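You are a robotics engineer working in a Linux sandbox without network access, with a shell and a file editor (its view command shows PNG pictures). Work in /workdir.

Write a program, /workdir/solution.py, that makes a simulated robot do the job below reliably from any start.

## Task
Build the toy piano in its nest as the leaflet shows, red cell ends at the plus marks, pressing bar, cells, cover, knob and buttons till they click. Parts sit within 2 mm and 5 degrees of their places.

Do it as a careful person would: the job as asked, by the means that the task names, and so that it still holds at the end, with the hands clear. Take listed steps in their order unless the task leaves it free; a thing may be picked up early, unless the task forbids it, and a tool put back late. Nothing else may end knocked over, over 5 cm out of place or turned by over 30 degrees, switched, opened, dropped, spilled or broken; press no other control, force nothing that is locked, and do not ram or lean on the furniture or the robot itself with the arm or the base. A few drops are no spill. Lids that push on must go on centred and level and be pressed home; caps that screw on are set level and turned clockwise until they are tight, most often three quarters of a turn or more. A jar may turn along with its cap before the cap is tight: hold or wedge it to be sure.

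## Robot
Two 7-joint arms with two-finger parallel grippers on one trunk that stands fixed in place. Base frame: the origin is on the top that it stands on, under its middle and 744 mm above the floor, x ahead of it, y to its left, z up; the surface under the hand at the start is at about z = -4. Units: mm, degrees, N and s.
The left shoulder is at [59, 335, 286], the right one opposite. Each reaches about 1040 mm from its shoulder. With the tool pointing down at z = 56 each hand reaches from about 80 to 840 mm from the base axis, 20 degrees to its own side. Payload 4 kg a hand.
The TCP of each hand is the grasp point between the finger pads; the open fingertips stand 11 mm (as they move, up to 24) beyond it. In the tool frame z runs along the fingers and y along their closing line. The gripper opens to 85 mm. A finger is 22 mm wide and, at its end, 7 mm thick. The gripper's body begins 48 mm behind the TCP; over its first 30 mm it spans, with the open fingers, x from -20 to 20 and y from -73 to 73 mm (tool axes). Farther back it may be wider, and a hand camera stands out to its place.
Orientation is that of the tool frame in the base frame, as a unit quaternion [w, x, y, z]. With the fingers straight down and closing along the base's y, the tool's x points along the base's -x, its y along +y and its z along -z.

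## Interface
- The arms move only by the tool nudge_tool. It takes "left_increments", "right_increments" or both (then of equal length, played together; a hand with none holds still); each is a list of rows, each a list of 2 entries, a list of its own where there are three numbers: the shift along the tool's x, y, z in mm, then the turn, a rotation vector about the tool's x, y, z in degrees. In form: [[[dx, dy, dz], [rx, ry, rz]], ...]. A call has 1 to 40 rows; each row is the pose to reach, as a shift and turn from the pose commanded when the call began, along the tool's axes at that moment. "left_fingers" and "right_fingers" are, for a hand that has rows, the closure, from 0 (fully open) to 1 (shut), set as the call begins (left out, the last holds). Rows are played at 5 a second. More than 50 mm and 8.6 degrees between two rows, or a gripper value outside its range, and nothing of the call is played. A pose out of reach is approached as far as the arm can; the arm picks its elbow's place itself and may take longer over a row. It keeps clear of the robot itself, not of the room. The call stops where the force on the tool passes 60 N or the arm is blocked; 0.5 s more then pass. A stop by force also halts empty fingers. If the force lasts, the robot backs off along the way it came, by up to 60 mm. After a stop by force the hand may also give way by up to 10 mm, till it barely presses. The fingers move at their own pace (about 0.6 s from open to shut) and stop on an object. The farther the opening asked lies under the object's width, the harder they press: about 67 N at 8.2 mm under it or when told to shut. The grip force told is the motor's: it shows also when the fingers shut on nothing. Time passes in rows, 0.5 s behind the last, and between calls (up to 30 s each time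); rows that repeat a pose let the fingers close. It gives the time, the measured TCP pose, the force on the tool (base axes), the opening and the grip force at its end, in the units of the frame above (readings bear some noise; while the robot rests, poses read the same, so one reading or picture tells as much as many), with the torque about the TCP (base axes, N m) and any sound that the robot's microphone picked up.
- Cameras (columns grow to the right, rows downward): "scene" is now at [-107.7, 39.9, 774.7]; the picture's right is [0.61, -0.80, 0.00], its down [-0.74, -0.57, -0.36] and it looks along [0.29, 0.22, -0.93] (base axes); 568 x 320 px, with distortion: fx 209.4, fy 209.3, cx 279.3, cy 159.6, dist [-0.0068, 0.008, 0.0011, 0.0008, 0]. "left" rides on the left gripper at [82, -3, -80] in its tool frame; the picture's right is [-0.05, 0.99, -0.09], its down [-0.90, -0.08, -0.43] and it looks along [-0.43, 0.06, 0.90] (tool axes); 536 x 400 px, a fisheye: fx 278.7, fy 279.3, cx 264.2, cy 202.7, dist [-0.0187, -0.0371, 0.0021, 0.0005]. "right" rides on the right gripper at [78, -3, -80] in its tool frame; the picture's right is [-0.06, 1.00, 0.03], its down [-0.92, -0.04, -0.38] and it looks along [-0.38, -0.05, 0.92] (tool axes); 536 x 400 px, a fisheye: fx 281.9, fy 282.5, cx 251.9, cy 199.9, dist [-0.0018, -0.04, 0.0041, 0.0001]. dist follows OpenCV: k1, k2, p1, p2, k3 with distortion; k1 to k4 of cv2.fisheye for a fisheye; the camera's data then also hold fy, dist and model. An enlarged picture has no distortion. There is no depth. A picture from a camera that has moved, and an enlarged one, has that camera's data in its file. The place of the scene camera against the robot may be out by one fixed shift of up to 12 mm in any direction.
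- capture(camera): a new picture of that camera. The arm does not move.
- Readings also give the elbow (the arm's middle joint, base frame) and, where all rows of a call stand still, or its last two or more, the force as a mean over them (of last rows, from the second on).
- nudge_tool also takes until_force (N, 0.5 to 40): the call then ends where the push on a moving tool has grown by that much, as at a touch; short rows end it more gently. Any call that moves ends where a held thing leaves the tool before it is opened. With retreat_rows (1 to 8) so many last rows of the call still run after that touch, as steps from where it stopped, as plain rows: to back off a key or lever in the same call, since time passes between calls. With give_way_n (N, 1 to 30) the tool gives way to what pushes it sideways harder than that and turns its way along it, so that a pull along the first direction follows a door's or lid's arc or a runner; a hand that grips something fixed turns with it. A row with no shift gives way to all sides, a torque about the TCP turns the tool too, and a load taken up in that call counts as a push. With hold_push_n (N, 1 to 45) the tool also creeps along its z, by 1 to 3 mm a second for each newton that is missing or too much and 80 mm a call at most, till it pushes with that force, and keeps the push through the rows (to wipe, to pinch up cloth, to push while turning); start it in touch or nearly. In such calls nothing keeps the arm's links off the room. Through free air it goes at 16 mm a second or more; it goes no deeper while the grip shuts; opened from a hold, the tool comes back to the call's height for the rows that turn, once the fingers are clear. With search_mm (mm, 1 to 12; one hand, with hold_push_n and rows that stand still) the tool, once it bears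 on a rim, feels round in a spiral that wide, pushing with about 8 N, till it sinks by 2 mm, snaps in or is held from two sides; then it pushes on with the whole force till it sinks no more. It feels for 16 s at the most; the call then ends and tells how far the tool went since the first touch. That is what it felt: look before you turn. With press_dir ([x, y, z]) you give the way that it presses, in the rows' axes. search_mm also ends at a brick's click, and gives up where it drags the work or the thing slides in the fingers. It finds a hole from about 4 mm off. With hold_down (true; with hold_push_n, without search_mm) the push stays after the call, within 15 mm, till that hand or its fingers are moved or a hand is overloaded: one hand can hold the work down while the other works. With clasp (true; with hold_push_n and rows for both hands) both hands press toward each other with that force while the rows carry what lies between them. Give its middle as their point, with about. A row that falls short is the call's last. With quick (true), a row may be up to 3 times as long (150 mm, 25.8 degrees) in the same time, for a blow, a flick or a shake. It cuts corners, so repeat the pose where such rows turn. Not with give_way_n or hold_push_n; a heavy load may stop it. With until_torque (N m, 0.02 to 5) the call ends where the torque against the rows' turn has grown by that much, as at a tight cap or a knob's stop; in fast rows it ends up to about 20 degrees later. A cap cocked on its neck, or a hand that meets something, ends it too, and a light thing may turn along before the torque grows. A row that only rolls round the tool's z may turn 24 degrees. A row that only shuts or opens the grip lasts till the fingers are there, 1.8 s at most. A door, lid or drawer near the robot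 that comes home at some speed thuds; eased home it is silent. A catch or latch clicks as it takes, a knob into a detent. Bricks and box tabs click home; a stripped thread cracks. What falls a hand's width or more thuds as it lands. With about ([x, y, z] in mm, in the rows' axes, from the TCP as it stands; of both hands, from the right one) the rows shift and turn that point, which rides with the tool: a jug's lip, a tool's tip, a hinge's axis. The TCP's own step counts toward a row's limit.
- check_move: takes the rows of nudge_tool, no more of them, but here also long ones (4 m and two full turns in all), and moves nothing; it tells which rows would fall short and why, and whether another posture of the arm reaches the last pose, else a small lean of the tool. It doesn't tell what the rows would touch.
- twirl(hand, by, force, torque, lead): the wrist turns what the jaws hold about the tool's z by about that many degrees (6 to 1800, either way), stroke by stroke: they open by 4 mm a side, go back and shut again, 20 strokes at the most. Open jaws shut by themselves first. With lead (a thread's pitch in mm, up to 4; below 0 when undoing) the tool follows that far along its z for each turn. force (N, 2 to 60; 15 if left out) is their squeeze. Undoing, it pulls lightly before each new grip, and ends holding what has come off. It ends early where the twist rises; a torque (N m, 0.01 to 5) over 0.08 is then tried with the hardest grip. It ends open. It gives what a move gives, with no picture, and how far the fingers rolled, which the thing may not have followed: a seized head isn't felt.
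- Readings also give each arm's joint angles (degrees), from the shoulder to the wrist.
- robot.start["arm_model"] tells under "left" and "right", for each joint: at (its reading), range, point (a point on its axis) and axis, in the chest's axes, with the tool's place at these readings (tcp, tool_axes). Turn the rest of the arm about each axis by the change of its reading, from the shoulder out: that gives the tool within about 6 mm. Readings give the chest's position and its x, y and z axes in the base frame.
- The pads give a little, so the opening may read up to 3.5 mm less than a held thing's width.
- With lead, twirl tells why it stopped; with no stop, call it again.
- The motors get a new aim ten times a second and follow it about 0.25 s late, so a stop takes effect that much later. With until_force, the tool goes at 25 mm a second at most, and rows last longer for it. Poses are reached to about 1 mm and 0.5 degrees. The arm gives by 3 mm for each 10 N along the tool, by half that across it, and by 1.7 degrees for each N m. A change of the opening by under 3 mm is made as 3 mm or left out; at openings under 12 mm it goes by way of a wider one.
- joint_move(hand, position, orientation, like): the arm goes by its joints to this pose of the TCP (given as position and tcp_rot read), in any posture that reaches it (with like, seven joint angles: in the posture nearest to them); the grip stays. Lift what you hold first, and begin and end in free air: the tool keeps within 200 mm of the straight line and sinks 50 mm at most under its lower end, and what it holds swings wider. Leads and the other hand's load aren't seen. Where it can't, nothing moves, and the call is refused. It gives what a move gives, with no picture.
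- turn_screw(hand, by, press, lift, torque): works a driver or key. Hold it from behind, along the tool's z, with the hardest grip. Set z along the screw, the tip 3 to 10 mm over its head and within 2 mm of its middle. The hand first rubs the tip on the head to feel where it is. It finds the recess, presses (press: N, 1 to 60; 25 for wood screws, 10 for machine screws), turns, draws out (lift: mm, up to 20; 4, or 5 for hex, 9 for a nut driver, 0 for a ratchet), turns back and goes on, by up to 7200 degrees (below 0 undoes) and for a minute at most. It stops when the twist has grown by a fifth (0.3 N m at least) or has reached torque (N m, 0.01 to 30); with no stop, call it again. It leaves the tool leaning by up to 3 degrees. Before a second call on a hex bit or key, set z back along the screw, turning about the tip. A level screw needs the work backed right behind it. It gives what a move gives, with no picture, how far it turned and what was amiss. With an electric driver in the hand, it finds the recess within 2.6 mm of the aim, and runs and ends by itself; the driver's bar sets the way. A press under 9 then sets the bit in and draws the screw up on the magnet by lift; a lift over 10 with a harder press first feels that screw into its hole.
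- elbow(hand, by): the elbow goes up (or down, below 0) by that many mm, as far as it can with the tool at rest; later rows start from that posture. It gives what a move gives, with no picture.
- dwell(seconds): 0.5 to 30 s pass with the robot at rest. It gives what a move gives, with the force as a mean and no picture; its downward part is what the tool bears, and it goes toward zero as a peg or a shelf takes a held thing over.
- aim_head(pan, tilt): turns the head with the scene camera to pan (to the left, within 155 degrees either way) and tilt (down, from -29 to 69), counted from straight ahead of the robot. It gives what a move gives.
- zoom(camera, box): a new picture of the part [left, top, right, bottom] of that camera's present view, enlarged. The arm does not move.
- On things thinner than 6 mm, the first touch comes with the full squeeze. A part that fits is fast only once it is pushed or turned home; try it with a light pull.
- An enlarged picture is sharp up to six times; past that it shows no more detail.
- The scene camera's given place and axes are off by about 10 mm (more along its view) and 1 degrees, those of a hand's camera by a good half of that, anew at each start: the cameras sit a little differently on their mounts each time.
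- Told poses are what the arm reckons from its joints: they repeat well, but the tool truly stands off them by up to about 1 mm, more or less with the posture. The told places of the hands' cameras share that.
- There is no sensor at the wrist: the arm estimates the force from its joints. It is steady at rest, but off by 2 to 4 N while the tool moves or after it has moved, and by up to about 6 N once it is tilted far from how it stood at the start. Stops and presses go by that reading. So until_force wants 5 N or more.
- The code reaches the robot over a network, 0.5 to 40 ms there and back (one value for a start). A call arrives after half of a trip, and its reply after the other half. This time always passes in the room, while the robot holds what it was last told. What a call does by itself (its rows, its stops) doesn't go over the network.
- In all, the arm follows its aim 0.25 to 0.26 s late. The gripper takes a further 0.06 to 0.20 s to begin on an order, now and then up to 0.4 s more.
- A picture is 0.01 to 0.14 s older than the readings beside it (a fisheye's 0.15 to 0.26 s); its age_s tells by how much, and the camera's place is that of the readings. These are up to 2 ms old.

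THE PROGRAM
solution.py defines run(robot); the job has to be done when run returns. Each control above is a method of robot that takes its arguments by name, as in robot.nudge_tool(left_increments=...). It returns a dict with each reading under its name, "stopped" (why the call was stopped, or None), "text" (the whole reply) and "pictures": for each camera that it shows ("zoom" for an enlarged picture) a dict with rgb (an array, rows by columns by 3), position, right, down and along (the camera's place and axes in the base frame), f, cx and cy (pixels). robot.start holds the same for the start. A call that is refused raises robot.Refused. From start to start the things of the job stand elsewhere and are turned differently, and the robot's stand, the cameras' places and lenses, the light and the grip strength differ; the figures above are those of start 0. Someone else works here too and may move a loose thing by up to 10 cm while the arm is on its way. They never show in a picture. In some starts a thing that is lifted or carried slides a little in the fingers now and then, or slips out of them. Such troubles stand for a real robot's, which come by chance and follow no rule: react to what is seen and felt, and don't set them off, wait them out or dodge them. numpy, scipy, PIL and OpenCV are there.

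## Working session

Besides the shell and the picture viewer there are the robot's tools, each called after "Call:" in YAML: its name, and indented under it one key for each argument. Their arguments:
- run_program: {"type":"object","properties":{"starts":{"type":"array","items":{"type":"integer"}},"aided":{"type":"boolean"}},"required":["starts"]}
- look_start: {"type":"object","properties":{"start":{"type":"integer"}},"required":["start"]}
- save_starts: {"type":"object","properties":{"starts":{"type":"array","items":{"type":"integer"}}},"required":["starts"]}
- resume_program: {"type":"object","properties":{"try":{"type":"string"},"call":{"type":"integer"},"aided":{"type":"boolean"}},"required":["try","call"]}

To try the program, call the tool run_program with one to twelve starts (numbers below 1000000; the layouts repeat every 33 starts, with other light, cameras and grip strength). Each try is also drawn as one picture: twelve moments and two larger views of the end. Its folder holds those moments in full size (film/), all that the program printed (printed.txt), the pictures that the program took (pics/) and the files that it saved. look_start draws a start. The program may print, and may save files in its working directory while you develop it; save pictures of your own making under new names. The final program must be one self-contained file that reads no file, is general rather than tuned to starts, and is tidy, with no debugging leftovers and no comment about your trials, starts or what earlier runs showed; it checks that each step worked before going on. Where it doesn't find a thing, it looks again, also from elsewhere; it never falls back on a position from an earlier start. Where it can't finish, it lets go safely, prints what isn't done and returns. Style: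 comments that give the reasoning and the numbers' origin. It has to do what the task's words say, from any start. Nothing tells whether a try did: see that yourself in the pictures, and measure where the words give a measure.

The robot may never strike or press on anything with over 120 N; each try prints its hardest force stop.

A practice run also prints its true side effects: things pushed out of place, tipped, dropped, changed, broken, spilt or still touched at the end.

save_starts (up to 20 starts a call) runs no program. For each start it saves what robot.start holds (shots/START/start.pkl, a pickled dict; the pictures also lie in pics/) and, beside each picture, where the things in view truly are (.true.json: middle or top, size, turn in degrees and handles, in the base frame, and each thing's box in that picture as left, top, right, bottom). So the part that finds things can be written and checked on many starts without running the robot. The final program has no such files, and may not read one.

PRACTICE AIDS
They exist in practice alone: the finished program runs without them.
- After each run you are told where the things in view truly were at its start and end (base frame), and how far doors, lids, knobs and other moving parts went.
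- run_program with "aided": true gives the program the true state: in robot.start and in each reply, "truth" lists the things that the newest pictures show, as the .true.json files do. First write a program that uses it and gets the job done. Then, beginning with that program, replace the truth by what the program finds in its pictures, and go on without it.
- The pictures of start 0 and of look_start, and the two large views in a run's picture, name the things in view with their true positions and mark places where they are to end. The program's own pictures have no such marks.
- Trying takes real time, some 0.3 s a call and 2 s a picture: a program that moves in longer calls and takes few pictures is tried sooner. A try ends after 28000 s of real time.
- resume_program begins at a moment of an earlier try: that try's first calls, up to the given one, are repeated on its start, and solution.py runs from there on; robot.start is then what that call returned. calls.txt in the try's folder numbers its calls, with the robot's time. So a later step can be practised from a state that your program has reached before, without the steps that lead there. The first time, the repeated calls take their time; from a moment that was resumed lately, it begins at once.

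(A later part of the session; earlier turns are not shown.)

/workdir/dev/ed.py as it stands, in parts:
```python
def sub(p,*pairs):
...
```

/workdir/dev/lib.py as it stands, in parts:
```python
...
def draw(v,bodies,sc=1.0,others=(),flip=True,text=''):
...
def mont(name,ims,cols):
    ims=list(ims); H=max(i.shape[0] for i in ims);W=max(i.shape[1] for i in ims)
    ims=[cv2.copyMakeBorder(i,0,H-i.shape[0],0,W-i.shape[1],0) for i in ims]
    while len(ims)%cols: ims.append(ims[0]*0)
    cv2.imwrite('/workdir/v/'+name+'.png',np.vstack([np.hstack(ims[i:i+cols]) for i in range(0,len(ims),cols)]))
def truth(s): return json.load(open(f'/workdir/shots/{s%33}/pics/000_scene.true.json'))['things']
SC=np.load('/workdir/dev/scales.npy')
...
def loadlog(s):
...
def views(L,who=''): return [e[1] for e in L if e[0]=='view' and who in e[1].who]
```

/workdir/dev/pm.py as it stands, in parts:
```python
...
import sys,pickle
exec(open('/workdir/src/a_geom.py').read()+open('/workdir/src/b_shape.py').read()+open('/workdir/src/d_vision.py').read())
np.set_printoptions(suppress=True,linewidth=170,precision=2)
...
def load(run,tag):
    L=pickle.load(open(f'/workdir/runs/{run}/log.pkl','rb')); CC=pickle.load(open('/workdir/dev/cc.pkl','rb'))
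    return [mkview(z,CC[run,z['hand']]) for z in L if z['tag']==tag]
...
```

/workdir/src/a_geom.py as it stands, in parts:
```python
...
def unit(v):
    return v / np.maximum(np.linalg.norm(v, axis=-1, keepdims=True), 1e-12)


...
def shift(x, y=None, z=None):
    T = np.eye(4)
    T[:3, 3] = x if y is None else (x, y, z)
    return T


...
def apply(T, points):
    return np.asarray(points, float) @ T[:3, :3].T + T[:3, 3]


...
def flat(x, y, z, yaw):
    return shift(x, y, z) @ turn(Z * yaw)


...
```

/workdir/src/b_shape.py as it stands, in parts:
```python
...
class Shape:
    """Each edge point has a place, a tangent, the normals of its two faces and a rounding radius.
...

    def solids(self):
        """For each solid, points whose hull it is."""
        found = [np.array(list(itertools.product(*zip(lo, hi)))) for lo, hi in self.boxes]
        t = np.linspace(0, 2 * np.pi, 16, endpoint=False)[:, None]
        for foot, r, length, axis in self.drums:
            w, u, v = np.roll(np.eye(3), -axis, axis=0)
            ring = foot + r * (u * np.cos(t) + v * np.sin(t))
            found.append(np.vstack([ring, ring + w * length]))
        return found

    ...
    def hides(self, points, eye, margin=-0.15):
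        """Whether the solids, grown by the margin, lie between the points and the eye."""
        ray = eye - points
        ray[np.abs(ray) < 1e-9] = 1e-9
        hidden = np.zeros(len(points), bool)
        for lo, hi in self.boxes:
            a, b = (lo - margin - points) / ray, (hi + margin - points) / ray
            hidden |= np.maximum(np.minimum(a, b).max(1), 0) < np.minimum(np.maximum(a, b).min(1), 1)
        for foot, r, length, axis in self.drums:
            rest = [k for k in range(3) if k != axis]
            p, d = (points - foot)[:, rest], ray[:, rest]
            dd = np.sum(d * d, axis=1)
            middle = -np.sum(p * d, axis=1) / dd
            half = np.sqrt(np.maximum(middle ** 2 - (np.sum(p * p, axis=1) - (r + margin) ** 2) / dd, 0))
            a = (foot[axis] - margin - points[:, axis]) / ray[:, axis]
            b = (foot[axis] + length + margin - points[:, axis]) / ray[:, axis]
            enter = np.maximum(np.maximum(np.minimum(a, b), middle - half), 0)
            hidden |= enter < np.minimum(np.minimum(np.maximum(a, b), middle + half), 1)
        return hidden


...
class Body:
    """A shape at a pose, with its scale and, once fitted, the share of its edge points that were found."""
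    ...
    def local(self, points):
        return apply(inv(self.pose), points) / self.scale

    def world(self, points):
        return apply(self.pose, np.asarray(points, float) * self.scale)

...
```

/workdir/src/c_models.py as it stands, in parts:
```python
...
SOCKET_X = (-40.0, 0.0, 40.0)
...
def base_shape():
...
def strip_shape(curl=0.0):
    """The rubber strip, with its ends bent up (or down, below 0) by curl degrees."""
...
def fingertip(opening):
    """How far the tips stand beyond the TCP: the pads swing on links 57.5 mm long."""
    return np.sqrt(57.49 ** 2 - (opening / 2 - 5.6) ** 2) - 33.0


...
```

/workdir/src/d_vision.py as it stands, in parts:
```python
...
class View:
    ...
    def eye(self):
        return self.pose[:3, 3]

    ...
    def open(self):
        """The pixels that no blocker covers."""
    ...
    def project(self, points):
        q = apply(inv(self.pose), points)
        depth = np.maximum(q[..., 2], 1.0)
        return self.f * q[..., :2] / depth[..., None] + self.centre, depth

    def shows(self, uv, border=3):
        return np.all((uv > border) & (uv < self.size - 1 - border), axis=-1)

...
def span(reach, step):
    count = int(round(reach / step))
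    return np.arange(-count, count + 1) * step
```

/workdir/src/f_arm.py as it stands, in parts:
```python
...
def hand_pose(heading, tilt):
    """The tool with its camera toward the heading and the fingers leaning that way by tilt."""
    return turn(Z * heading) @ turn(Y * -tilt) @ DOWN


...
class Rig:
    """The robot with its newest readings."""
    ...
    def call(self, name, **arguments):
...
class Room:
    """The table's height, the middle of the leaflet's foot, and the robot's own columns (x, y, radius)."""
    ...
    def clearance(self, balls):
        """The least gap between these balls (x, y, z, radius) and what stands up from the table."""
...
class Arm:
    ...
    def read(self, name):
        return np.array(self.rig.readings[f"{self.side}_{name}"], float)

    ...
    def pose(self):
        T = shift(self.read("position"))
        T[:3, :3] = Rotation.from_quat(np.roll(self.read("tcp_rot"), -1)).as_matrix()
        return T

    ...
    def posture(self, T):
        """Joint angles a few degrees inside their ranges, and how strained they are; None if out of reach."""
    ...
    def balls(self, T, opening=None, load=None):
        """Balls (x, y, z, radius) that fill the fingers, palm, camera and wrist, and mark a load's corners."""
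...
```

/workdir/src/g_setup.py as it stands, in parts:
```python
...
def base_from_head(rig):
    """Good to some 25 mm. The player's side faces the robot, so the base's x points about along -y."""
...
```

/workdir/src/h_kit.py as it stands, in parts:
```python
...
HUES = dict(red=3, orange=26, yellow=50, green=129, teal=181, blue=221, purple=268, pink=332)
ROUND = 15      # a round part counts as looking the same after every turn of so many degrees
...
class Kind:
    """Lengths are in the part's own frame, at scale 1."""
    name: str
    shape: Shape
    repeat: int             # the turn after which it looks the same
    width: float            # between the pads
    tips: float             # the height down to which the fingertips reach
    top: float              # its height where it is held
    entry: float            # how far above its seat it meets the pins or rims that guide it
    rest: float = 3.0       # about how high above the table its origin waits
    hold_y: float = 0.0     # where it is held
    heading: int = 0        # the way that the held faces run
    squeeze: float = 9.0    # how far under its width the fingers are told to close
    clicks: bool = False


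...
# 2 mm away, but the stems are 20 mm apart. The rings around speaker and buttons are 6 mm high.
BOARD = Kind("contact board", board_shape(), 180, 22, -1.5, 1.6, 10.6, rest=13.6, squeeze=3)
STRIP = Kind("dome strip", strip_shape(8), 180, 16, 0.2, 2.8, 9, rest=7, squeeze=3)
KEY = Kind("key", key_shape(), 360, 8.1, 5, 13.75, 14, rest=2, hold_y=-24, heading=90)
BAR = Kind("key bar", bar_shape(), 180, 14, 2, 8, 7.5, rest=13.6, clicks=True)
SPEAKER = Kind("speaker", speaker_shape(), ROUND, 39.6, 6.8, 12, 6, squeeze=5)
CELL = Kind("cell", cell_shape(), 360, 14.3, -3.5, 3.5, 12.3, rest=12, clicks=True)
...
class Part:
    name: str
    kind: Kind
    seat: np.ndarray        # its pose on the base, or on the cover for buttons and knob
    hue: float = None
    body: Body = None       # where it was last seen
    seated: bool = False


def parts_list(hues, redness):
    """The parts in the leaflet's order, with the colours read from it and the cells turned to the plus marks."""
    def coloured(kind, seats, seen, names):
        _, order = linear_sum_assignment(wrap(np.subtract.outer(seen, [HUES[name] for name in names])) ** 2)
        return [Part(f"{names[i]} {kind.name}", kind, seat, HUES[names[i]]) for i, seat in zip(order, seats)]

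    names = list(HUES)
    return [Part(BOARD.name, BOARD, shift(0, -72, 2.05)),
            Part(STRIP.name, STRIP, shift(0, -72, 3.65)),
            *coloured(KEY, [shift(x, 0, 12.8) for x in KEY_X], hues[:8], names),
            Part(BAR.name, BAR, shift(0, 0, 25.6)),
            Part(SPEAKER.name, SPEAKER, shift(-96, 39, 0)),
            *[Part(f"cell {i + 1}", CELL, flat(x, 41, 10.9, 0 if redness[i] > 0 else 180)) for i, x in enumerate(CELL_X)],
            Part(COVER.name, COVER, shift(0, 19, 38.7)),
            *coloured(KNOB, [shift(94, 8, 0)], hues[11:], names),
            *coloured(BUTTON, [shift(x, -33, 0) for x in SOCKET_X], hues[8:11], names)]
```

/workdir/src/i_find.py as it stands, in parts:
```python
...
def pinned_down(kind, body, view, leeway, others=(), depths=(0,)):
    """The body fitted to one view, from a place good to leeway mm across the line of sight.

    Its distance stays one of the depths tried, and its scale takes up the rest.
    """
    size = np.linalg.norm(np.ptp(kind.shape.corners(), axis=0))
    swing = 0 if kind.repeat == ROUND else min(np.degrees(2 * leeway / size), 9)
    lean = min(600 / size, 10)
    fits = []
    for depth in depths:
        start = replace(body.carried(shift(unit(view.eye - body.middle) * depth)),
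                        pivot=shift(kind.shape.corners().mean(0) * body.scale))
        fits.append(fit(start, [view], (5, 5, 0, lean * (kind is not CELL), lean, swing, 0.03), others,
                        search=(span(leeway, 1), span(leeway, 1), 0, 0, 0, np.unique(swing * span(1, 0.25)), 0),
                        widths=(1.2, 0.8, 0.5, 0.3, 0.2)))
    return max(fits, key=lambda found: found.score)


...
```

```bash
cd /workdir && cat dev/hooks.py dev/x1.py dev/lib.py dev/ed.py dev/t2.py dev/show.py; ls runs/009_start1 runs/009_start1/pics | head -40; cat shots/1/pics/000_scene.true.json | head -c 1500
```

```text
# ======== dev hooks ========
import pickle as _pk, time as _tm, traceback as _tb, sys as _sys
np.set_printoptions(suppress=True,linewidth=200,precision=2)
LOG=[]; _memo={}; _keep=[]; _OUT=open('dev.txt','w'); RIG=[None]; NV=[0]
def D(*a):
    print('%6.1f'%(RIG[0].readings['time'] if RIG[0] else 0),*a,file=_OUT,flush=True)
def _conv(o):
    if isinstance(o,(Shape,View)):
        if id(o) not in _memo:
            d=dict(o.__dict__)
            if isinstance(o,View):
                d={k:v for k,v in d.items() if k in('rgb','f','centre','size','pose','blockers','n','who','time')}; d['rgb']=cv2.imencode('.png',o.rgb)[1].tobytes()
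            _keep.append(o); _memo[id(o)]={'__c':type(o).__name__,**_conv(d)}
        return _memo[id(o)]
    if isinstance(o,Body): return {'__c':'Body',**_conv(o.__dict__)}
    if isinstance(o,dict): return {k:_conv(v) for k,v in o.items()}
    if isinstance(o,(list,tuple)): return [_conv(v) for v in o]
    if isinstance(o,np.ndarray): return o.copy()
    return o
def _who(n=2):
    f=_sys._getframe(n); out=[]
    while f and len(out)<3:
        if not f.f_code.co_name.startswith(('<','_')): out.append(f.f_code.co_name)
        f=f.f_back
    return '<'.join(out)
_look=Arm.look
def _look2(self,*a,**k):
    v=_look(self,*a,**k); v.n=NV[0]; NV[0]+=1; v.who=self.side+' '+_who(); v.time=self.rig.readings['time']; LOG.append(('view',_conv(v),self.rig.readings.get('truth'))); D(' view',v.n,v.who); return v
Arm.look=_look2
_fit=fit
def fit(body,views,doubt,others=(),search=None,**k):
    r=_fit(body,views,doubt,others,search,**k); E=inv(body.pose)@r.pose
    LOG.append(('fit',_conv(dict(body=body,views=views,doubt=doubt,others=list(others),search=search,**k)),_conv(r),_who()))
    D('  fit#%d'%(len(LOG)-1),_who(),[getattr(v,'n',-1) for v in views],'sc %.2f n %d'%(r.score,r.count),'d',E[:3,3],rotvec(E),'s %.3f'%r.scale); return r
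_call=Rig.call
def _call2(self,name,**a):
    RIG[0]=self
    try: r=_call(self,name,**a)
    except Setback as e: D('REFUSED',e); raise
    self.n=getattr(self,'n',0)+1
    if name in('nudge_tool','joint_move','elbow'):
        h=a.get('hand') or ('left' if 'left_increments' in a else 'right')
        extra={k:v for k,v in r.items() if 'joints allow' not in k and not k.startswith(('left_','right_','chest','head')) and k not in('text','time','pictures','truth','stopped')}
        D('   c%d'%self.n,name[:5],h[0],_who(3),len(a.get(h+'_increments',[])),{k:np.round(v,2).tolist() for k,v in a.items() if not k.endswith(('increments','fingers')) and name=='nudge_tool'} or '','p',r[h+'_position'],'F',r[h+'_ft_force'],'o',r[h+'_opening'],r[h+'_grip_force'],'q',np.round(r[h+'_joint angles']).astype(int).tolist(),('STOP '+str(r['stopped'])) if r['stopped'] else '',extra or '')
    return r
Rig.call=_call2
_print=print
_run=run
def run(robot):
    t=_tm.process_time()
    try: _run(robot)
    except BaseException: D(_tb.format_exc()); _print(_tb.format_exc()[-600:])
    finally:
        _pk.dump(LOG,open('log.pkl','wb')); D('END cpu %.0f'%(_tm.process_time()-t),'views',NV[0])
def run(robot):
    rig=Rig(robot); arms=[Arm(rig,'left'),Arm(rig,'right')]
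    base=base_from_head(rig); D('head',base.score,base.pose[:3,3],yaw_of(base.pose))
    room=Room(-4,base.pose@shift(0,235,-10),[(*a.shoulder[:2],55) for a in arms]+[(-45,0,55)])
    for a,b in zip(arms,arms[::-1]): a.room,a.other=room,b
    order=sorted(arms,key=lambda a:abs(np.linalg.norm((base.pose[:3,3]-a.shoulder)[:2])-400))
    grid=np.array([(x,y,0) for x in range(-600,580,40) for y in range(-330,400,40) if not(abs(x)<200 and y>240) and not(abs(x)<130 and -100<y<70)],float); unseen=np.ones(len(grid))
    for a,doubt,n in zip(order,((40,40,12,5,.06),(.7,.7,.7,.1,.001)),(3,2)):
        base=calibrate(a,base,doubt,n); D('CAL',a.side,a.correction[:3,3],rotvec(a.correction),base.pose[:3,3],'%.2f %.4f'%(yaw_of(base.pose),base.scale))
        room.table=base.pose[2,3]-FLOOR_HEIGHT; room.leaflet=base.pose@shift(0,243,-10.6)
    LOG.append(('base',_conv(base)))
    P=apply(base.pose,grid); C=[]
    for a in arms:
        hand=gripper_shape(WIDE)
        for b,r,sp,t in itertools.product(range(-90,91,18),(260,380,500,620),(0,80,-80,155,-155),(0,20)):
            T=a.charted([b,r,room.table+270,0,0,sp])@turn(Y*t)
            if a.posture(T) and room.clearance(a.balls(T,WIDE))>30:
                cam=T@a.mount; q=apply(inv(cam),P); ray=unit(P-cam[:3,3]); loc=ray@T[:3,:3]
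                C.append((a,T,(np.abs(q[:,:2]).max(1)<q[:,2]*.68)&(ray[:,2]<-.75)&(loc[:,0]>-.6*loc[:,2])))
    D('cands',len(C))
    for i in range(12):
        a,T,seen=max(C,key=lambda c:(c[2]@unseen)/(c[0].effort(c[1])+30+15*c[0].parked))
        if seen@unseen<2: break
        D('survey',a.side,T[:3,3],seen@unseen,unseen.sum()); unseen[seen]=0
        try: a.travel(T,WIDE); a.look(apply(a.pose@a.mount,around(Z,1)))
        except Setback as e: D('SETBACK',e)
    p=base.world((95,262,20))
    for n in range(2):
        want=base.pose[:3,:3]@unit(np.array([(n-.5)*.8,-.6,.8]))
        C=[(a,T) for a in arms for T in a.outlooks(p,320)]
        a,T=max(C,key=lambda c:unit((c[1]@c[0].mount)[:3,3]-p)@want)
        try: a.travel(T,WIDE); a.look(around(p,140))
        except Setback as e: D('SETBACK',e)
import glob,pickle,sys,time,json
exec(''.join(open(f).read() for f in sorted(glob.glob('/workdir/src/*.py'))))
np.set_printoptions(suppress=True,linewidth=170,precision=2)
def draw(v,bodies,sc=1.0,others=(),flip=True,text=''):
    im=cv2.resize(v.rgb[:,:,::-1],None,fx=sc,fy=sc,interpolation=cv2.INTER_CUBIC if sc>=1 else cv2.INTER_AREA)
    for b in bodies:
        e=visible_edges(b,v,others)
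        if len(e.index)<1: continue
        find_edges(e,1); m,w=nearest_edges(e,np.zeros(len(e.uv)),.2)
        for u,k in zip(e.uv,w): cv2.circle(im,tuple(int(round(((x+.5)*sc-.5)*8)) for x in u),5,(0,255,0) if k>.15 else (0,0,255),-1,cv2.LINE_AA,3)
    if flip: im=im[::-1,::-1].copy()
    cv2.putText(im,text,(3,14),0,0.5,(0,255,255),1); return im
def mont(name,ims,cols):
    ims=list(ims); H=max(i.shape[0] for i in ims);W=max(i.shape[1] for i in ims)
    ims=[cv2.copyMakeBorder(i,0,H-i.shape[0],0,W-i.shape[1],0) for i in ims]
    while len(ims)%cols: ims.append(ims[0]*0)
    cv2.imwrite('/workdir/v/'+name+'.png',np.vstack([np.hstack(ims[i:i+cols]) for i in range(0,len(ims),cols)]))
def truth(s): return json.load(open(f'/workdir/shots/{s%33}/pics/000_scene.true.json'))['things']
SC=np.load('/workdir/dev/scales.npy')
def rundir(s): return sorted(glob.glob(f'/workdir/runs/*_start{s}'))[-1] if isinstance(s,int) else '/workdir/runs/'+s
def loadlog(s):
    memo={}
    def un(o):
        if isinstance(o,dict):
            if '__c' not in o: return {k:un(v) for k,v in o.items()}
            if id(o) not in memo:
                d={k:un(v) for k,v in o.items() if k!='__c'}
                if o['__c']=='View':
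                    x=View(dict(rgb=cv2.imdecode(np.frombuffer(d.pop('rgb'),np.uint8),1),f=d['f'],cx=d['centre'][0],cy=d['centre'][1]),d['pose'],d['blockers'])
                else: x=object.__new__(globals()[o['__c']])
                x.__dict__.update(d); memo[id(o)]=x
            return memo[id(o)]
        if isinstance(o,(list,tuple)): return [un(v) for v in o]
        return o
    raw=pickle.load(open(rundir(s)+'/log.pkl','rb')); return un(raw)
def views(L,who=''): return [e[1] for e in L if e[0]=='view' and who in e[1].who]
def sub(p,*pairs):
    p='/workdir/'+(p if '/' in p else 'src/'+p); s=open(p).read()
    for a,b in zip(pairs[::2],pairs[1::2]):
        if '.....' in a:
            x,y=a.split('.....'); assert s.count(x)==1,(p,x,s.count(x)); i=s.index(x); j=s.index(y,i+len(x)) if y else len(s); s=s[:i]+b+s[j:]
        else:
            assert s.count(a)==1,(p,a,s.count(a)); s=s.replace(a,b)
    open(p,'w').write(s)
exec(open('/workdir/dev/lib.py').read())
for s in map(int,sys.argv[1:]):
    L=loadlog(s); V=views(L); B=[e[1] for e in L if e[0]=='base'][0]; tz=B.pose[2,3]-10.6
    T={(t['name'],tuple(t['centre'])):t for e in L if e[0]=='view' for t in e[2]}.values()
    for kind,hues in ((BOARD,[0]),(STRIP,[0]),(BAR,[0]),(KEY,HUES.values()),(SPEAKER,[0]),(CELL,[0]),(COVER,[0]),(BUTTON,(3,50,129)),(KNOB,(268,))):
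        t0=time.time(); good=[];bad=[]
        for v in V[9:17]:
            for b in v.blockers: b.pivot=np.eye(4); b.shape=gripper_shape(85)
            for b in [b for h in hues for b in spot(v,kind,h,tz,B.scale,v.on_level(v.centre-(0,60),tz),260)]:
                d=[b.middle-t['centre'] for t in T if t['name'].endswith(kind.name)]
                d=min(d,key=np.linalg.norm) if d else b.middle; e=np.linalg.norm(d[:2])
                (good if e<15 else bad).append('%.2f'%(b.score)+('/%d'%e if e<15 else str(B.local(b.middle)[:2].round().astype(int))))
        print(s,kind.name,'%.1fs'%((time.time()-t0)/8),'GOOD',' '.join(sorted(good)[:14]),' BAD',' '.join(sorted(bad)[::-1][:12 if kind is BUTTON else 5]))
import sys,cv2,numpy as np
# usage: show.py out cols scale file[:r] ...
out,cols,sc=sys.argv[1],int(sys.argv[2]),float(sys.argv[3])
ims=[]
for f in sys.argv[4:]:
    r=f.endswith(':r'); f=f[:-2] if r else f
    im=cv2.imread(f)
    if r: im=im[::-1,::-1].copy()
    im=cv2.resize(im,None,fx=sc,fy=sc,interpolation=cv2.INTER_CUBIC if sc>1 else cv2.INTER_AREA)
    cv2.putText(im,f.split('/')[-1][:-4],(3,14),0,0.5,(0,255,255),1)
    ims.append(im)
H=max(i.shape[0] for i in ims);W=max(i.shape[1] for i in ims)
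ims=[cv2.copyMakeBorder(i,0,H-i.shape[0],0,W-i.shape[1],0) for i in ims]
while len(ims)%cols: ims.append(ims[0]*0)
cv2.imwrite(out,np.vstack([np.hstack(ims[i:i+cols]) for i in range(0,len(ims),cols)]))
runs/009_start1:
calls.txt
dev.txt
film
film.png
log.pkl
pics
printed.txt
solution.py

runs/009_start1/pics:
000_left.json
000_left.png
000_right.json
000_right.png
000_scene.json
000_scene.png
004_zoom.json
004_zoom.png
008_zoom.json
008_zoom.png
012_zoom.json
012_zoom.png
014_zoom.json
014_zoom.png
016_zoom.json
016_zoom.png
023_zoom.json
023_zoom.png
029_zoom.json
029_zoom.png
031_zoom.json
031_zoom.png
033_zoom.json
033_zoom.png
037_zoom.json
037_zoom.png
041_zoom.json
041_zoom.png
043_zoom.json
{"time_s": 0.0, "things": [{"name": "contact board", "centre": [422.0, -24.0, 12.0], "size": [226.0, 22.0, 2.0], "yaw": 100.0, "tilt": 0, "foot_top_z": [11.0, 12.0], "box": [221, 126, 272, 144]}, {"name": "dome strip", "centre": [473.0, -27.0, 13.0], "size": [220.0, 16.0, 9.0], "yaw": -89.0, "tilt": 0, "foot_top_z": [3.0, 24.0], "box": [222, 120, 270, 129]}, {"name": "red piano key", "centre": [406.0, 323.0, 8.0], "size": [26.0, 101.0, 14.0], "yaw": 139.0, "tilt": 0, "foot_top_z": [1.0, 15.0], "box": [154, 140, 175, 156]}, {"name": "orange piano key", "centre": [101.0, 180.0, 4.0], "size": [26.0, 101.0, 14.0], "yaw": 12.0, "tilt": 0, "foot_top_z": [-3.0, 11.0], "box": [188, 207, 216, 222]}, {"name": "yellow piano key", "centre": [263.0, 263.0, 8.0], "size": [26.0, 101.0, 14.0], "yaw": 158.0, "tilt": 0, "foot_top_z": [1.0, 15.0], "box": [165, 172, 192, 182]}, {"name": "green piano key", "centre": [364.0, 172.0, 8.0], "size": [26.0, 101.0, 14.0], "yaw": -51.0, "tilt": 0, "foot_top_z": [1.0, 15.0], "box": [194, 145, 213, 162]}, {"name": "teal piano key", "centre": [541.0, 241.0, 4.0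], "size": [26.0, 101.0, 14.0], "yaw": 147.0, "tilt": 0, "foot_top_z": [-3.0, 11.0], "box": [175, 115, 197, 127]}, {"name": "blue piano key", "centre": [333.0, 457.0, 4.0], "size": [26.0, 101.0, 14.0], "yaw": 56.0, "tilt": 0, "foot_top_z": [-3.0, 11.0], "box": [122, 157, 142, 180]}, {"name": "purple piano key", "centre": [126.0, 7.0, 4.0], "size": [26.0, 101.0, 14.0], "yaw": 170.0, "tilt": 0, "foot_to
```

View /workdir/start0/pics/000_scene.png

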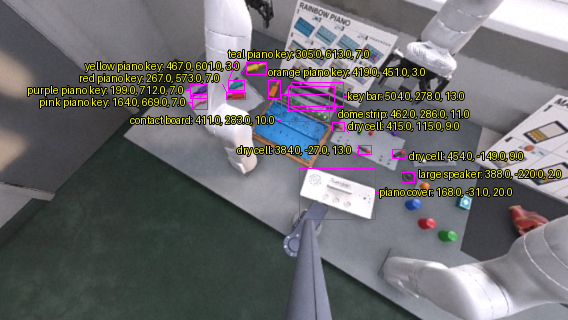

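```bash
cd /workdir && cat > /tmp/a.py <<'E'
exec(open('/workdir/dev/lib.py').read())
import collections
print(collections.Counter(t['name'] for s in range(33) for t in truth(s)))
ims=[]
for s in (1,16,24):
    L=loadlog(s); V=views(L); B=[e[1] for e in L if e[0]=='base'][0]
    p=B.world([(0,160,0)])
    sel=[v for v in V[9:] if v.shows(v.project(p)[0],30)[0]]
    print(s,[v.n for v in sel])
    ims+=[draw(v,[],0.8,text=f'{s} {v.n}') for v in sel[:3]]
mont('a',ims,3)
E
python /tmp/a.py
```

```text
Counter({'dry cell': 99, 'contact board': 33, 'dome strip': 33, 'red piano key': 33, 'orange piano key': 33, 'yellow piano key': 33, 'green piano key': 33, 'teal piano key': 33, 'blue piano key': 33, 'purple piano key': 33, 'pink piano key': 33, 'large speaker': 33, 'key bar': 33, 'piano cover': 33})
1 [9, 10, 11, 12, 13, 14, 15, 16, 20]
16 [9, 11, 12, 13, 14, 15, 16, 17, 18, 19, 20]
24 [9, 11, 12, 13, 14, 15, 16, 17, 19, 20]
```

View /workdir/v/a.png

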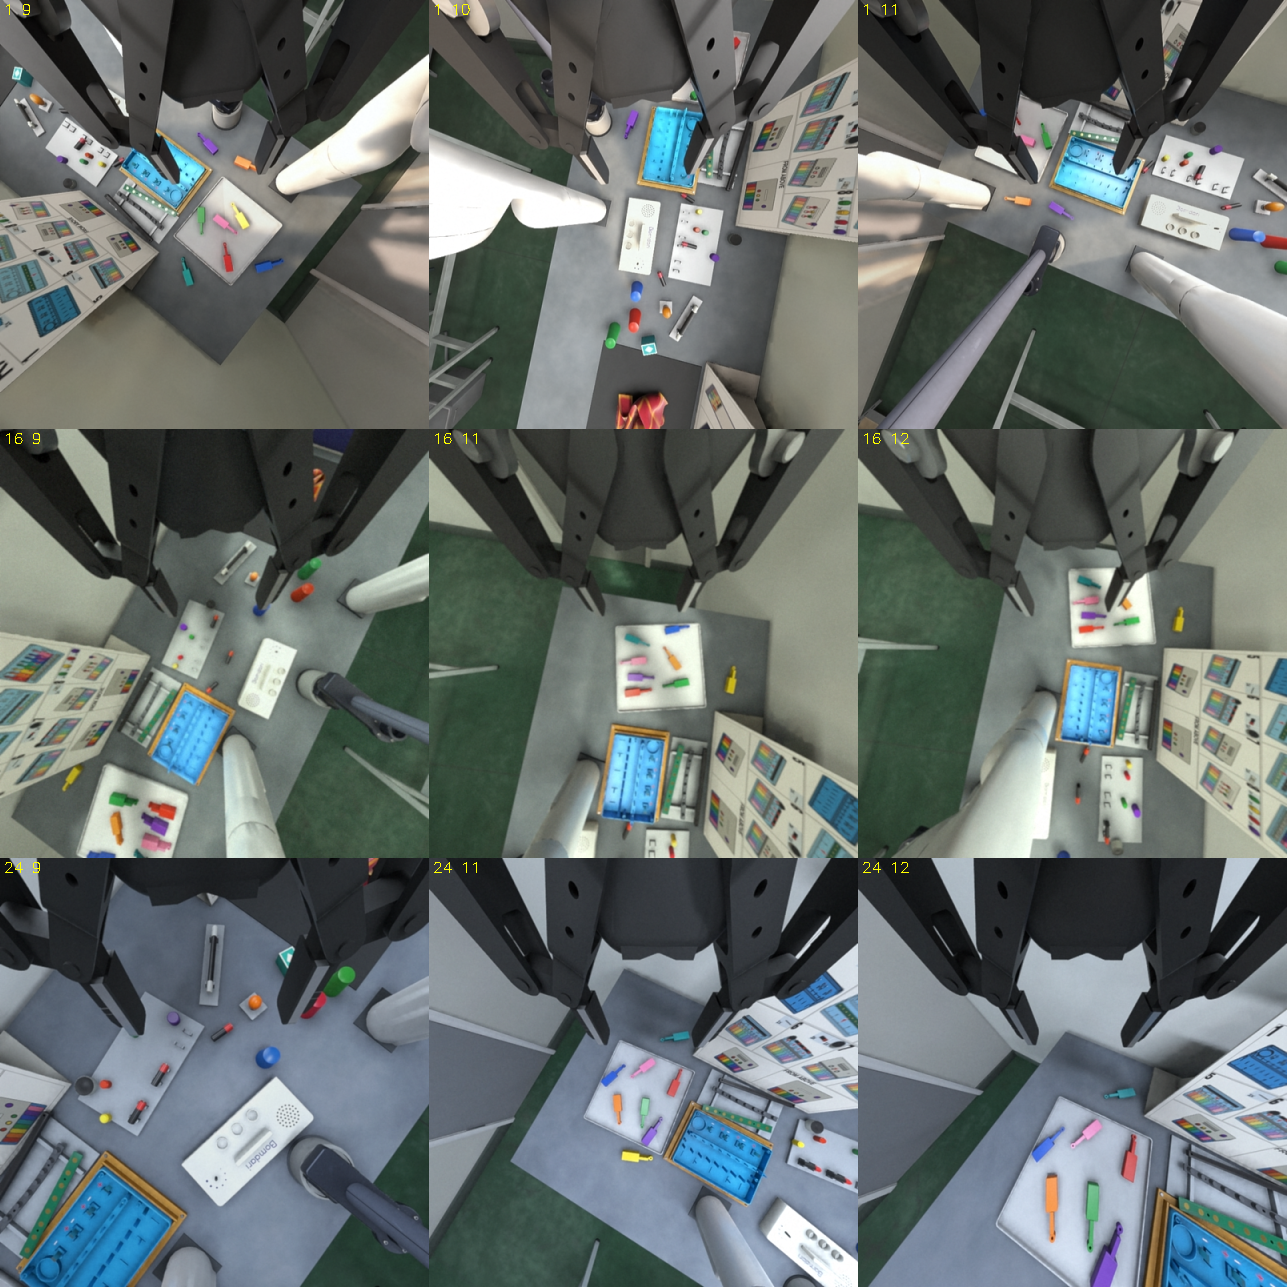

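```bash
cd /workdir && cat > /tmp/a.py <<'E'
exec(open('/workdir/dev/lib.py').read())
for s in (1,16,24):
    L=loadlog(s); V=views(L)
    print(s,[(v.n,v.who[0],int(v.f),int(v.eye[2]),v.size.tolist()) for v in V[8:14]])
E
python /tmp/a.py; grep -c . runs/009_start1/calls.txt; sed -n 30,36p runs/009_start1/calls.txt | cut -c1-200
```

```text
1 [(8, 'l', 488, 229, [536, 536]), (9, 'l', 124, 366, [536, 536]), (10, 'l', 124, 367, [536, 536]), (11, 'l', 124, 367, [536, 536]), (12, 'l', 124, 366, [536, 536]), (13, 'l', 124, 343, [536, 536])]
16 [(8, 'r', 566, 257, [536, 536]), (9, 'r', 124, 357, [536, 536]), (10, 'r', 124, 334, [536, 536]), (11, 'l', 124, 368, [536, 536]), (12, 'l', 124, 368, [536, 536]), (13, 'l', 124, 369, [536, 536])]
24 [(8, 'r', 593, 263, [536, 536]), (9, 'r', 216, 366, [536, 536]), (10, 'r', 216, 344, [536, 536]), (11, 'l', 124, 357, [536, 536]), (12, 'l', 124, 337, [536, 536]), (13, 'l', 124, 357, [536, 536])]
69
30 60.7 s nudge_tool
31 61.6 s nudge_tool
32 61.6 s zoom
33 65.4 s nudge_tool
34 65.4 s zoom
35 69.2 s nudge_tool
36 69.2 s zoom
```

```bash
cd /workdir && cat > /tmp/e.py <<'E'
import sys; sys.path.insert(0,'/workdir/dev')
from ed import sub
sub('f_arm.py','''        angle = np.minimum(np.arctan2(np.hypot(q[:, 0].....        picture = self.rig.call("zoom"''',
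'''        # The fisheye's frame ends at slopes of about 1.2 sideways and 0.85 up and down.
        limit = np.array([1.1, 0.85])
        slopes = np.clip(q[:, :2] / np.maximum(q[:, 2:], 1), -limit, limit)
        # Enlarged pictures are square, and gain nothing past six times.
        half = np.clip(np.ptp(slopes, axis=0).max() / 2, 0.17, 0.8)
        middle = np.clip((slopes.min(0) + slopes.max(0)) / 2, half - limit, limit - half)
        corners = middle + half * np.array([(-1, -1), (-1, 1), (1, -1), (1, 1)])
        angle = np.arctan(np.linalg.norm(corners, axis=1, keepdims=True))
        radius = angle * np.polyval(np.append(lens["dist"][::-1], 1), angle ** 2) * lens["f"]
        uv = np.clip(unit(corners) * radius + (lens["cx"], lens["cy"]), 0, lens["rgb"].shape[1::-1])
        box = [int(v) for v in np.sort(uv, axis=0)[1:3].ravel()]
''')
sub('b_shape.py','''    def solids(self):''','''    def joined(self, other, offset):
        """This shape together with another one at that offset."""
        both = Shape()
        both.rows = np.vstack([self.rows, other.rows + np.pad(offset, (0, 11))])
        both.boxes = self.boxes + [(lo + offset, hi + offset) for lo, hi in other.boxes]
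        both.drums = self.drums + [(foot + offset, *rest) for foot, *rest in other.drums]
        return both

    def solids(self):''',
'''        for lo, hi in self.boxes:
            a, b = (lo - margin''','''        least, most = np.vstack([points, eye]).min(0) - margin, np.vstack([points, eye]).max(0) + margin
        for lo, hi in self.boxes:
            if (lo > most).any() or (hi < least).any():
                continue
            a, b = (lo - margin''',
'''            rest = [k for k in range(3) if k != axis]
''','''            rest = [k for k in range(3) if k != axis]
            if (foot - r > most)[rest].any() or (foot + r < least)[rest].any():
                continue
''')
sub('h_kit.py','''    clicks: bool = False
''','''    drop: float = 0.0       # how far above its seat it is let go, where the fingers have no room lower down
    clicks: bool = False

    @property
    def size(self):
        return float(np.linalg.norm(np.ptp(self.shape.corners(), axis=0)))
''','rest=13.6, squeeze=3)','rest=13.6, squeeze=3, drop=7)','rest=7, squeeze=3)','rest=7, squeeze=3, drop=2.5)','hold_y=-24','hold_y=-22',
'6, squeeze=5)','6, squeeze=5, drop=2.5)',
'# its pose on the base, or on the cover for buttons and knob','# its pose on the base',
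'[shift(94, 8, 0)]','[shift(94, 27, 38.7)]','[shift(x, -33, 0) for x in SOCKET_X]','[shift(x, -14, 38.7) for x in SOCKET_X]')
sub('i_find.py','''    size = np.linalg.norm(np.ptp(kind.shape.corners(), axis=0))
    swing = 0 if kind.repeat == ROUND else min(np.degrees(2 * leeway / size), 9)
    lean = min(600 / size, 10)''','''    swing = 0 if kind.repeat == ROUND else min(np.degrees(2 * leeway / kind.size), 9)
    lean = min(600 / kind.size, 10)''')
E
python /tmp/e.py
cat > src/j_plan.py <<'E'
# ---------------------------------------------------------------------------
# Choosing the hand and the grasp.
# ---------------------------------------------------------------------------
TAKE_GAP, LEAVE_GAP = 8.0, 3.5      # how much wider than a part the fingers stand to take it and to let it go


@cache
def grasp_pose(kind, scale, heading, tilt):
    """The TCP in the part's frame. The hand tilts about its closing line, so the pads stay flat on the part."""
    x, up = (a.ravel() for a in np.meshgrid(span(11, 0.25), np.arange(0, 30, 0.25)))
    pad = np.column_stack([x, 0 * x, fingertip(kind.width * scale) - up])
    rounded = np.hypot(np.maximum(np.abs(x) - 8, 0), np.maximum(3 - up, 0)) <= 3
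    pad = apply(hand_pose(heading, tilt), pad[rounded])
    lift = kind.tips * scale - pad[:, 2].min()
    x, y, _ = pad[pad[:, 2] + lift < kind.top * scale].mean(0)
    return shift(-x, kind.hold_y * scale - y, lift) @ hand_pose(heading, tilt)


def finger_points(opening):
    """Points all over the last 30 mm of both fingers: the pads, and the links behind them."""
    x, y, up = (a.ravel() for a in np.meshgrid(span(1, 0.25), span(1, 0.2), (0, 4, 7.5, 12.5, 18, 24, 30)))
    pads = np.column_stack([10 * x, np.copysign(opening / 2, y) + 6.6 * y, fingertip(opening) - up])
    links = pads * (0.8, 1, 1) + np.outer(y * np.interp(up, (7.5, 12.5), (4.7, 6.6)), Y)
    return np.vstack([pads, links[up > 7]])


def crowding(T, opening, obstacles):
    """How many of the fingers' points lie in or under these bodies."""
    points = apply(T, finger_points(opening))
    return sum(body.shape.hides(body.local(points), body.local(T[:3, 3] + 1e4 * Z), 0.2).sum() for body in obstacles)


def holds(arms, kind, body, obstacles, spare):
    """The ways to hold the body, as {(arm, heading, tilt): (cost, grasp)}.

    Headings that the part's symmetry makes alike count as one. Costs are about in degrees of tilt.
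    """
    opening = kind.width * body.scale + spare
    obstacles = [other for other in obstacles if np.linalg.norm(other.middle - body.middle) < 250]
    found = {}
    for heading, tilt in itertools.product(range(kind.heading, 360, min(kind.repeat, 180)),
                                           (0, 10, -10, 20, -20, 30, 40, 50)):
        grasp = grasp_pose(kind, body.scale, heading, tilt)
        T = body.pose @ grasp
        crowd = None
        for arm in arms:
            postures = arm.posture(T), arm.posture(shift(Z * 70) @ T)
            room = arm.room.clearance(arm.balls(T, opening))
            if None in postures or room < -4:
                continue
            crowd = crowding(T, opening, obstacles) if crowd is None else crowd
            # Tilted backward, the camera comes low and sees the part at a glancing angle.
            cost = (max(tilt ** 2 / 50, -1.5 * tilt) + postures[0][1] + max(0, 15 - room) + 15 * np.sqrt(crowd)
                    + max(0, abs(postures[0][0][6]) - 150))
            manner = (arm, heading % kind.repeat, tilt)
            if manner not in found or cost < found[manner][0]:
                found[manner] = (cost, grasp)
    return found


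@dataclass
class Carry:
    """One hand takes a part with one grasp and sets it down with another that the part's symmetry makes alike."""
    cost: float
    manner: tuple
    take: np.ndarray
    leave: np.ndarray


def best_carry(start, end, failures):
    """The cheapest manner that both sets of holds share; one that has failed costs more each time."""
    carries = [Carry(start[manner][0] + end[manner][0] + 25 * failures.count(manner), manner,
                     start[manner][1], end[manner][1]) for manner in start if manner in end]
    return min(carries, key=lambda carry: carry.cost, default=Carry(np.inf, None, None, None))


E
cat > dev/t3.py <<'E'
exec(open('/workdir/dev/lib.py').read())
class R: pass
for s in map(int,sys.argv[1:]):
    r=R(); r.start=pickle.load(open(f'/workdir/shots/{s}/start.pkl','rb')); rig=Rig(r); arms=[Arm(rig,'left'),Arm(rig,'right')]
    base=replace(base_from_head(rig),shape=base_shape(),scale=float(SC[s]))
    room=Room(-4,base.pose@shift(0,250,-10),[(*a.shoulder[:2],55) for a in arms]+[(-45,0,55)])
    for a in arms: a.room=room
    T=truth(s); out=[]; t0=time.time()
    for p in parts_list(list(HUES.values())+[3,50,129,268],[1,1,1]):
        k=p.kind; c=[t for t in T if t['name'].endswith(k.name) and (k is not KEY or t['name'].startswith(p.name.split()[0]))]
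        S=p.seat.copy(); S[:3,3]*=base.scale
        end=holds(arms,k,Body(k.shape,shift(Z*k.drop)@base.pose@S,base.scale),[base],LEAVE_GAP)
        if c:
            t=c[0]; T.remove(t); b=Body(k.shape,flat(*t['centre'],t['yaw'])@shift(-k.shape.corners().mean(0)*base.scale),base.scale)
            st=holds(arms,k,b,[base],TAKE_GAP); cr=best_carry(st,end,[])
            out.append(p.name.split()[-1][:3]+(':%s%d/%d'%(cr.manner[0].side[0],cr.manner[2],cr.cost) if cr.manner else ':RELAY(%d,%d)'%(min([v[0] for v in st.values()],default=-1),min([v[0] for v in end.values()],default=-1))))
            if cr.cost<12: out.pop()
        base.shape=base.shape.joined(strip_shape() if k is STRIP else k.shape,p.seat[:3,3])
    print(s,base.pose[:2,3].round(),' '.join(out))
E
time python dev/t3.py $(seq 0 32)
```

```text
0 [277. 270.] boa:r10/19 key:l20/37 key:l20/68 key:l20/58 key:l20/32 key:l10/29 key:RELAY(24,0) key:l10/12 bar:l10/20
1 [321. -36.] boa:l0/51 key:r0/14
2 [303. -83.] boa:l0/15 key:r10/31 key:r10/13
3 [ 340. -111.] boa:l10/49 cov:r10/20
4 [366. 175.] boa:r0/15
5 [409. 335.] boa:l10/29 key:l10/41 key:l0/19
6 [327. -66.] boa:l0/15 key:l20/26 key:r0/12
7 [348. 171.] boa:l10/29 key:l10/14
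8 [304. 335.] boa:r20/31 str:r30/36 key:l10/14 key:l10/24 key:l10/34 key:l10/25 key:l10/23 key:l-10/30 key:l-10/30 key:l-10/30 bar:RELAY(-1,2)
9 [338. 250.] boa:r0/15 key:l-10/30 key:l0/54 key:l0/20 key:l-10/30
10 [348. 212.] boa:r10/29 key:l40/116
11 [280. 311.] boa:r10/25 str:r20/16 key:l10/24 key:l10/26 key:RELAY(0,2) key:l10/34 key:l20/34 key:l-10/37 key:RELAY(23,0) key:l10/16 bar:r20/37 spe:l10/14
12 [250. 291.] boa:r10/19 key:l20/53 key:l20/39 key:l20/53 key:l20/50 key:RELAY(15,0) key:RELAY(0,0) key:l20/41 key:l20/44
13 [362. 469.] boa:l10/86 key:l10/20 key:l0/13 cov:r30/48
14 [304.  56.] boa:r10/34 key:l10/21 key:l10/14 key:l-20/74 bar:RELAY(-1,0)
15 [341. 178.] boa:r0/15 bar:l0/18
16 [185. 401.] boa:l50/180 str:l50/152 key:l20/44 key:l30/54 key:RELAY(7,38) key:l30/82 key:l30/61 key:RELAY(0,2) key:l30/68 key:l30/67 bar:RELAY(18,2) spe:l20/27 1:r20/45 cov:r10/12
17 [ 311. -162.] boa:l0/15 key:l30/52 key:r10/14
18 [382. 376.] boa:l10/25 key:l0/22 key:l20/56
19 [365. 277.] boa:l10/45
20 [416. 359.] boa:l10/19 key:l10/24
21 [351. 148.] boa:r0/15 key:l0/19 key:RELAY(-1,0) key:l20/46
22 [317. -60.] boa:l0/15 bar:l0/12 3:r10/24
23 [301. 297.] boa:r10/19 key:l10/15 key:r10/17 key:l10/25 key:l-10/32 key:l20/48 key:l10/14 key:l0/26 key:l10/14 bar:l10/12
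24 [ 284. -216.] boa:l0/15 key:r10/14 cov:r30/67
25 [280. 383.] boa:r20/57 str:r30/36 key:RELAY(18,15) key:l10/15 key:l10/20 key:l10/23 key:l10/28 key:l10/32 key:l10/47 key:l20/32 bar:l20/33
26 [352. 328.] boa:r20/31 str:r20/16 key:l0/14 key:l0/14
27 [369. 342.] boa:r10/34 str:l10/15 key:RELAY(17,0)
28 [ 364. -168.] boa:l10/154
29 [222. 427.] boa:l40/130 str:l40/99 key:l10/21 key:RELAY(10,18) key:l-20/60 key:l20/43 key:l20/37 key:l20/61 key:l20/43 key:l20/45 bar:l30/51 spe:l10/15 1:l10/31 2:r20/16 3:r10/24 cov:r20/26
30 [362. 172.] boa:l10/29 key:l0/14 key:RELAY(-1,0)
31 [324. 355.] boa:r20/41 str:r20/21 key:l10/44 key:l0/16 key:l10/14 key:l0/26 key:l10/19 key:l10/22 key:l10/41 key:l-10/30 bar:RELAY(-1,2) spe:l20/17
32 [297. 411.] boa:r30/51 str:l20/42 key:l10/12 key:l0/24 key:RELAY(12,15) key:l10/14 key:l10/17 key:RELAY(2,2) key:l10/27 bar:RELAY(-1,2) cov:l10/22
real	1m7.957s
user	1m7.816s
sys	0m0.252s
```

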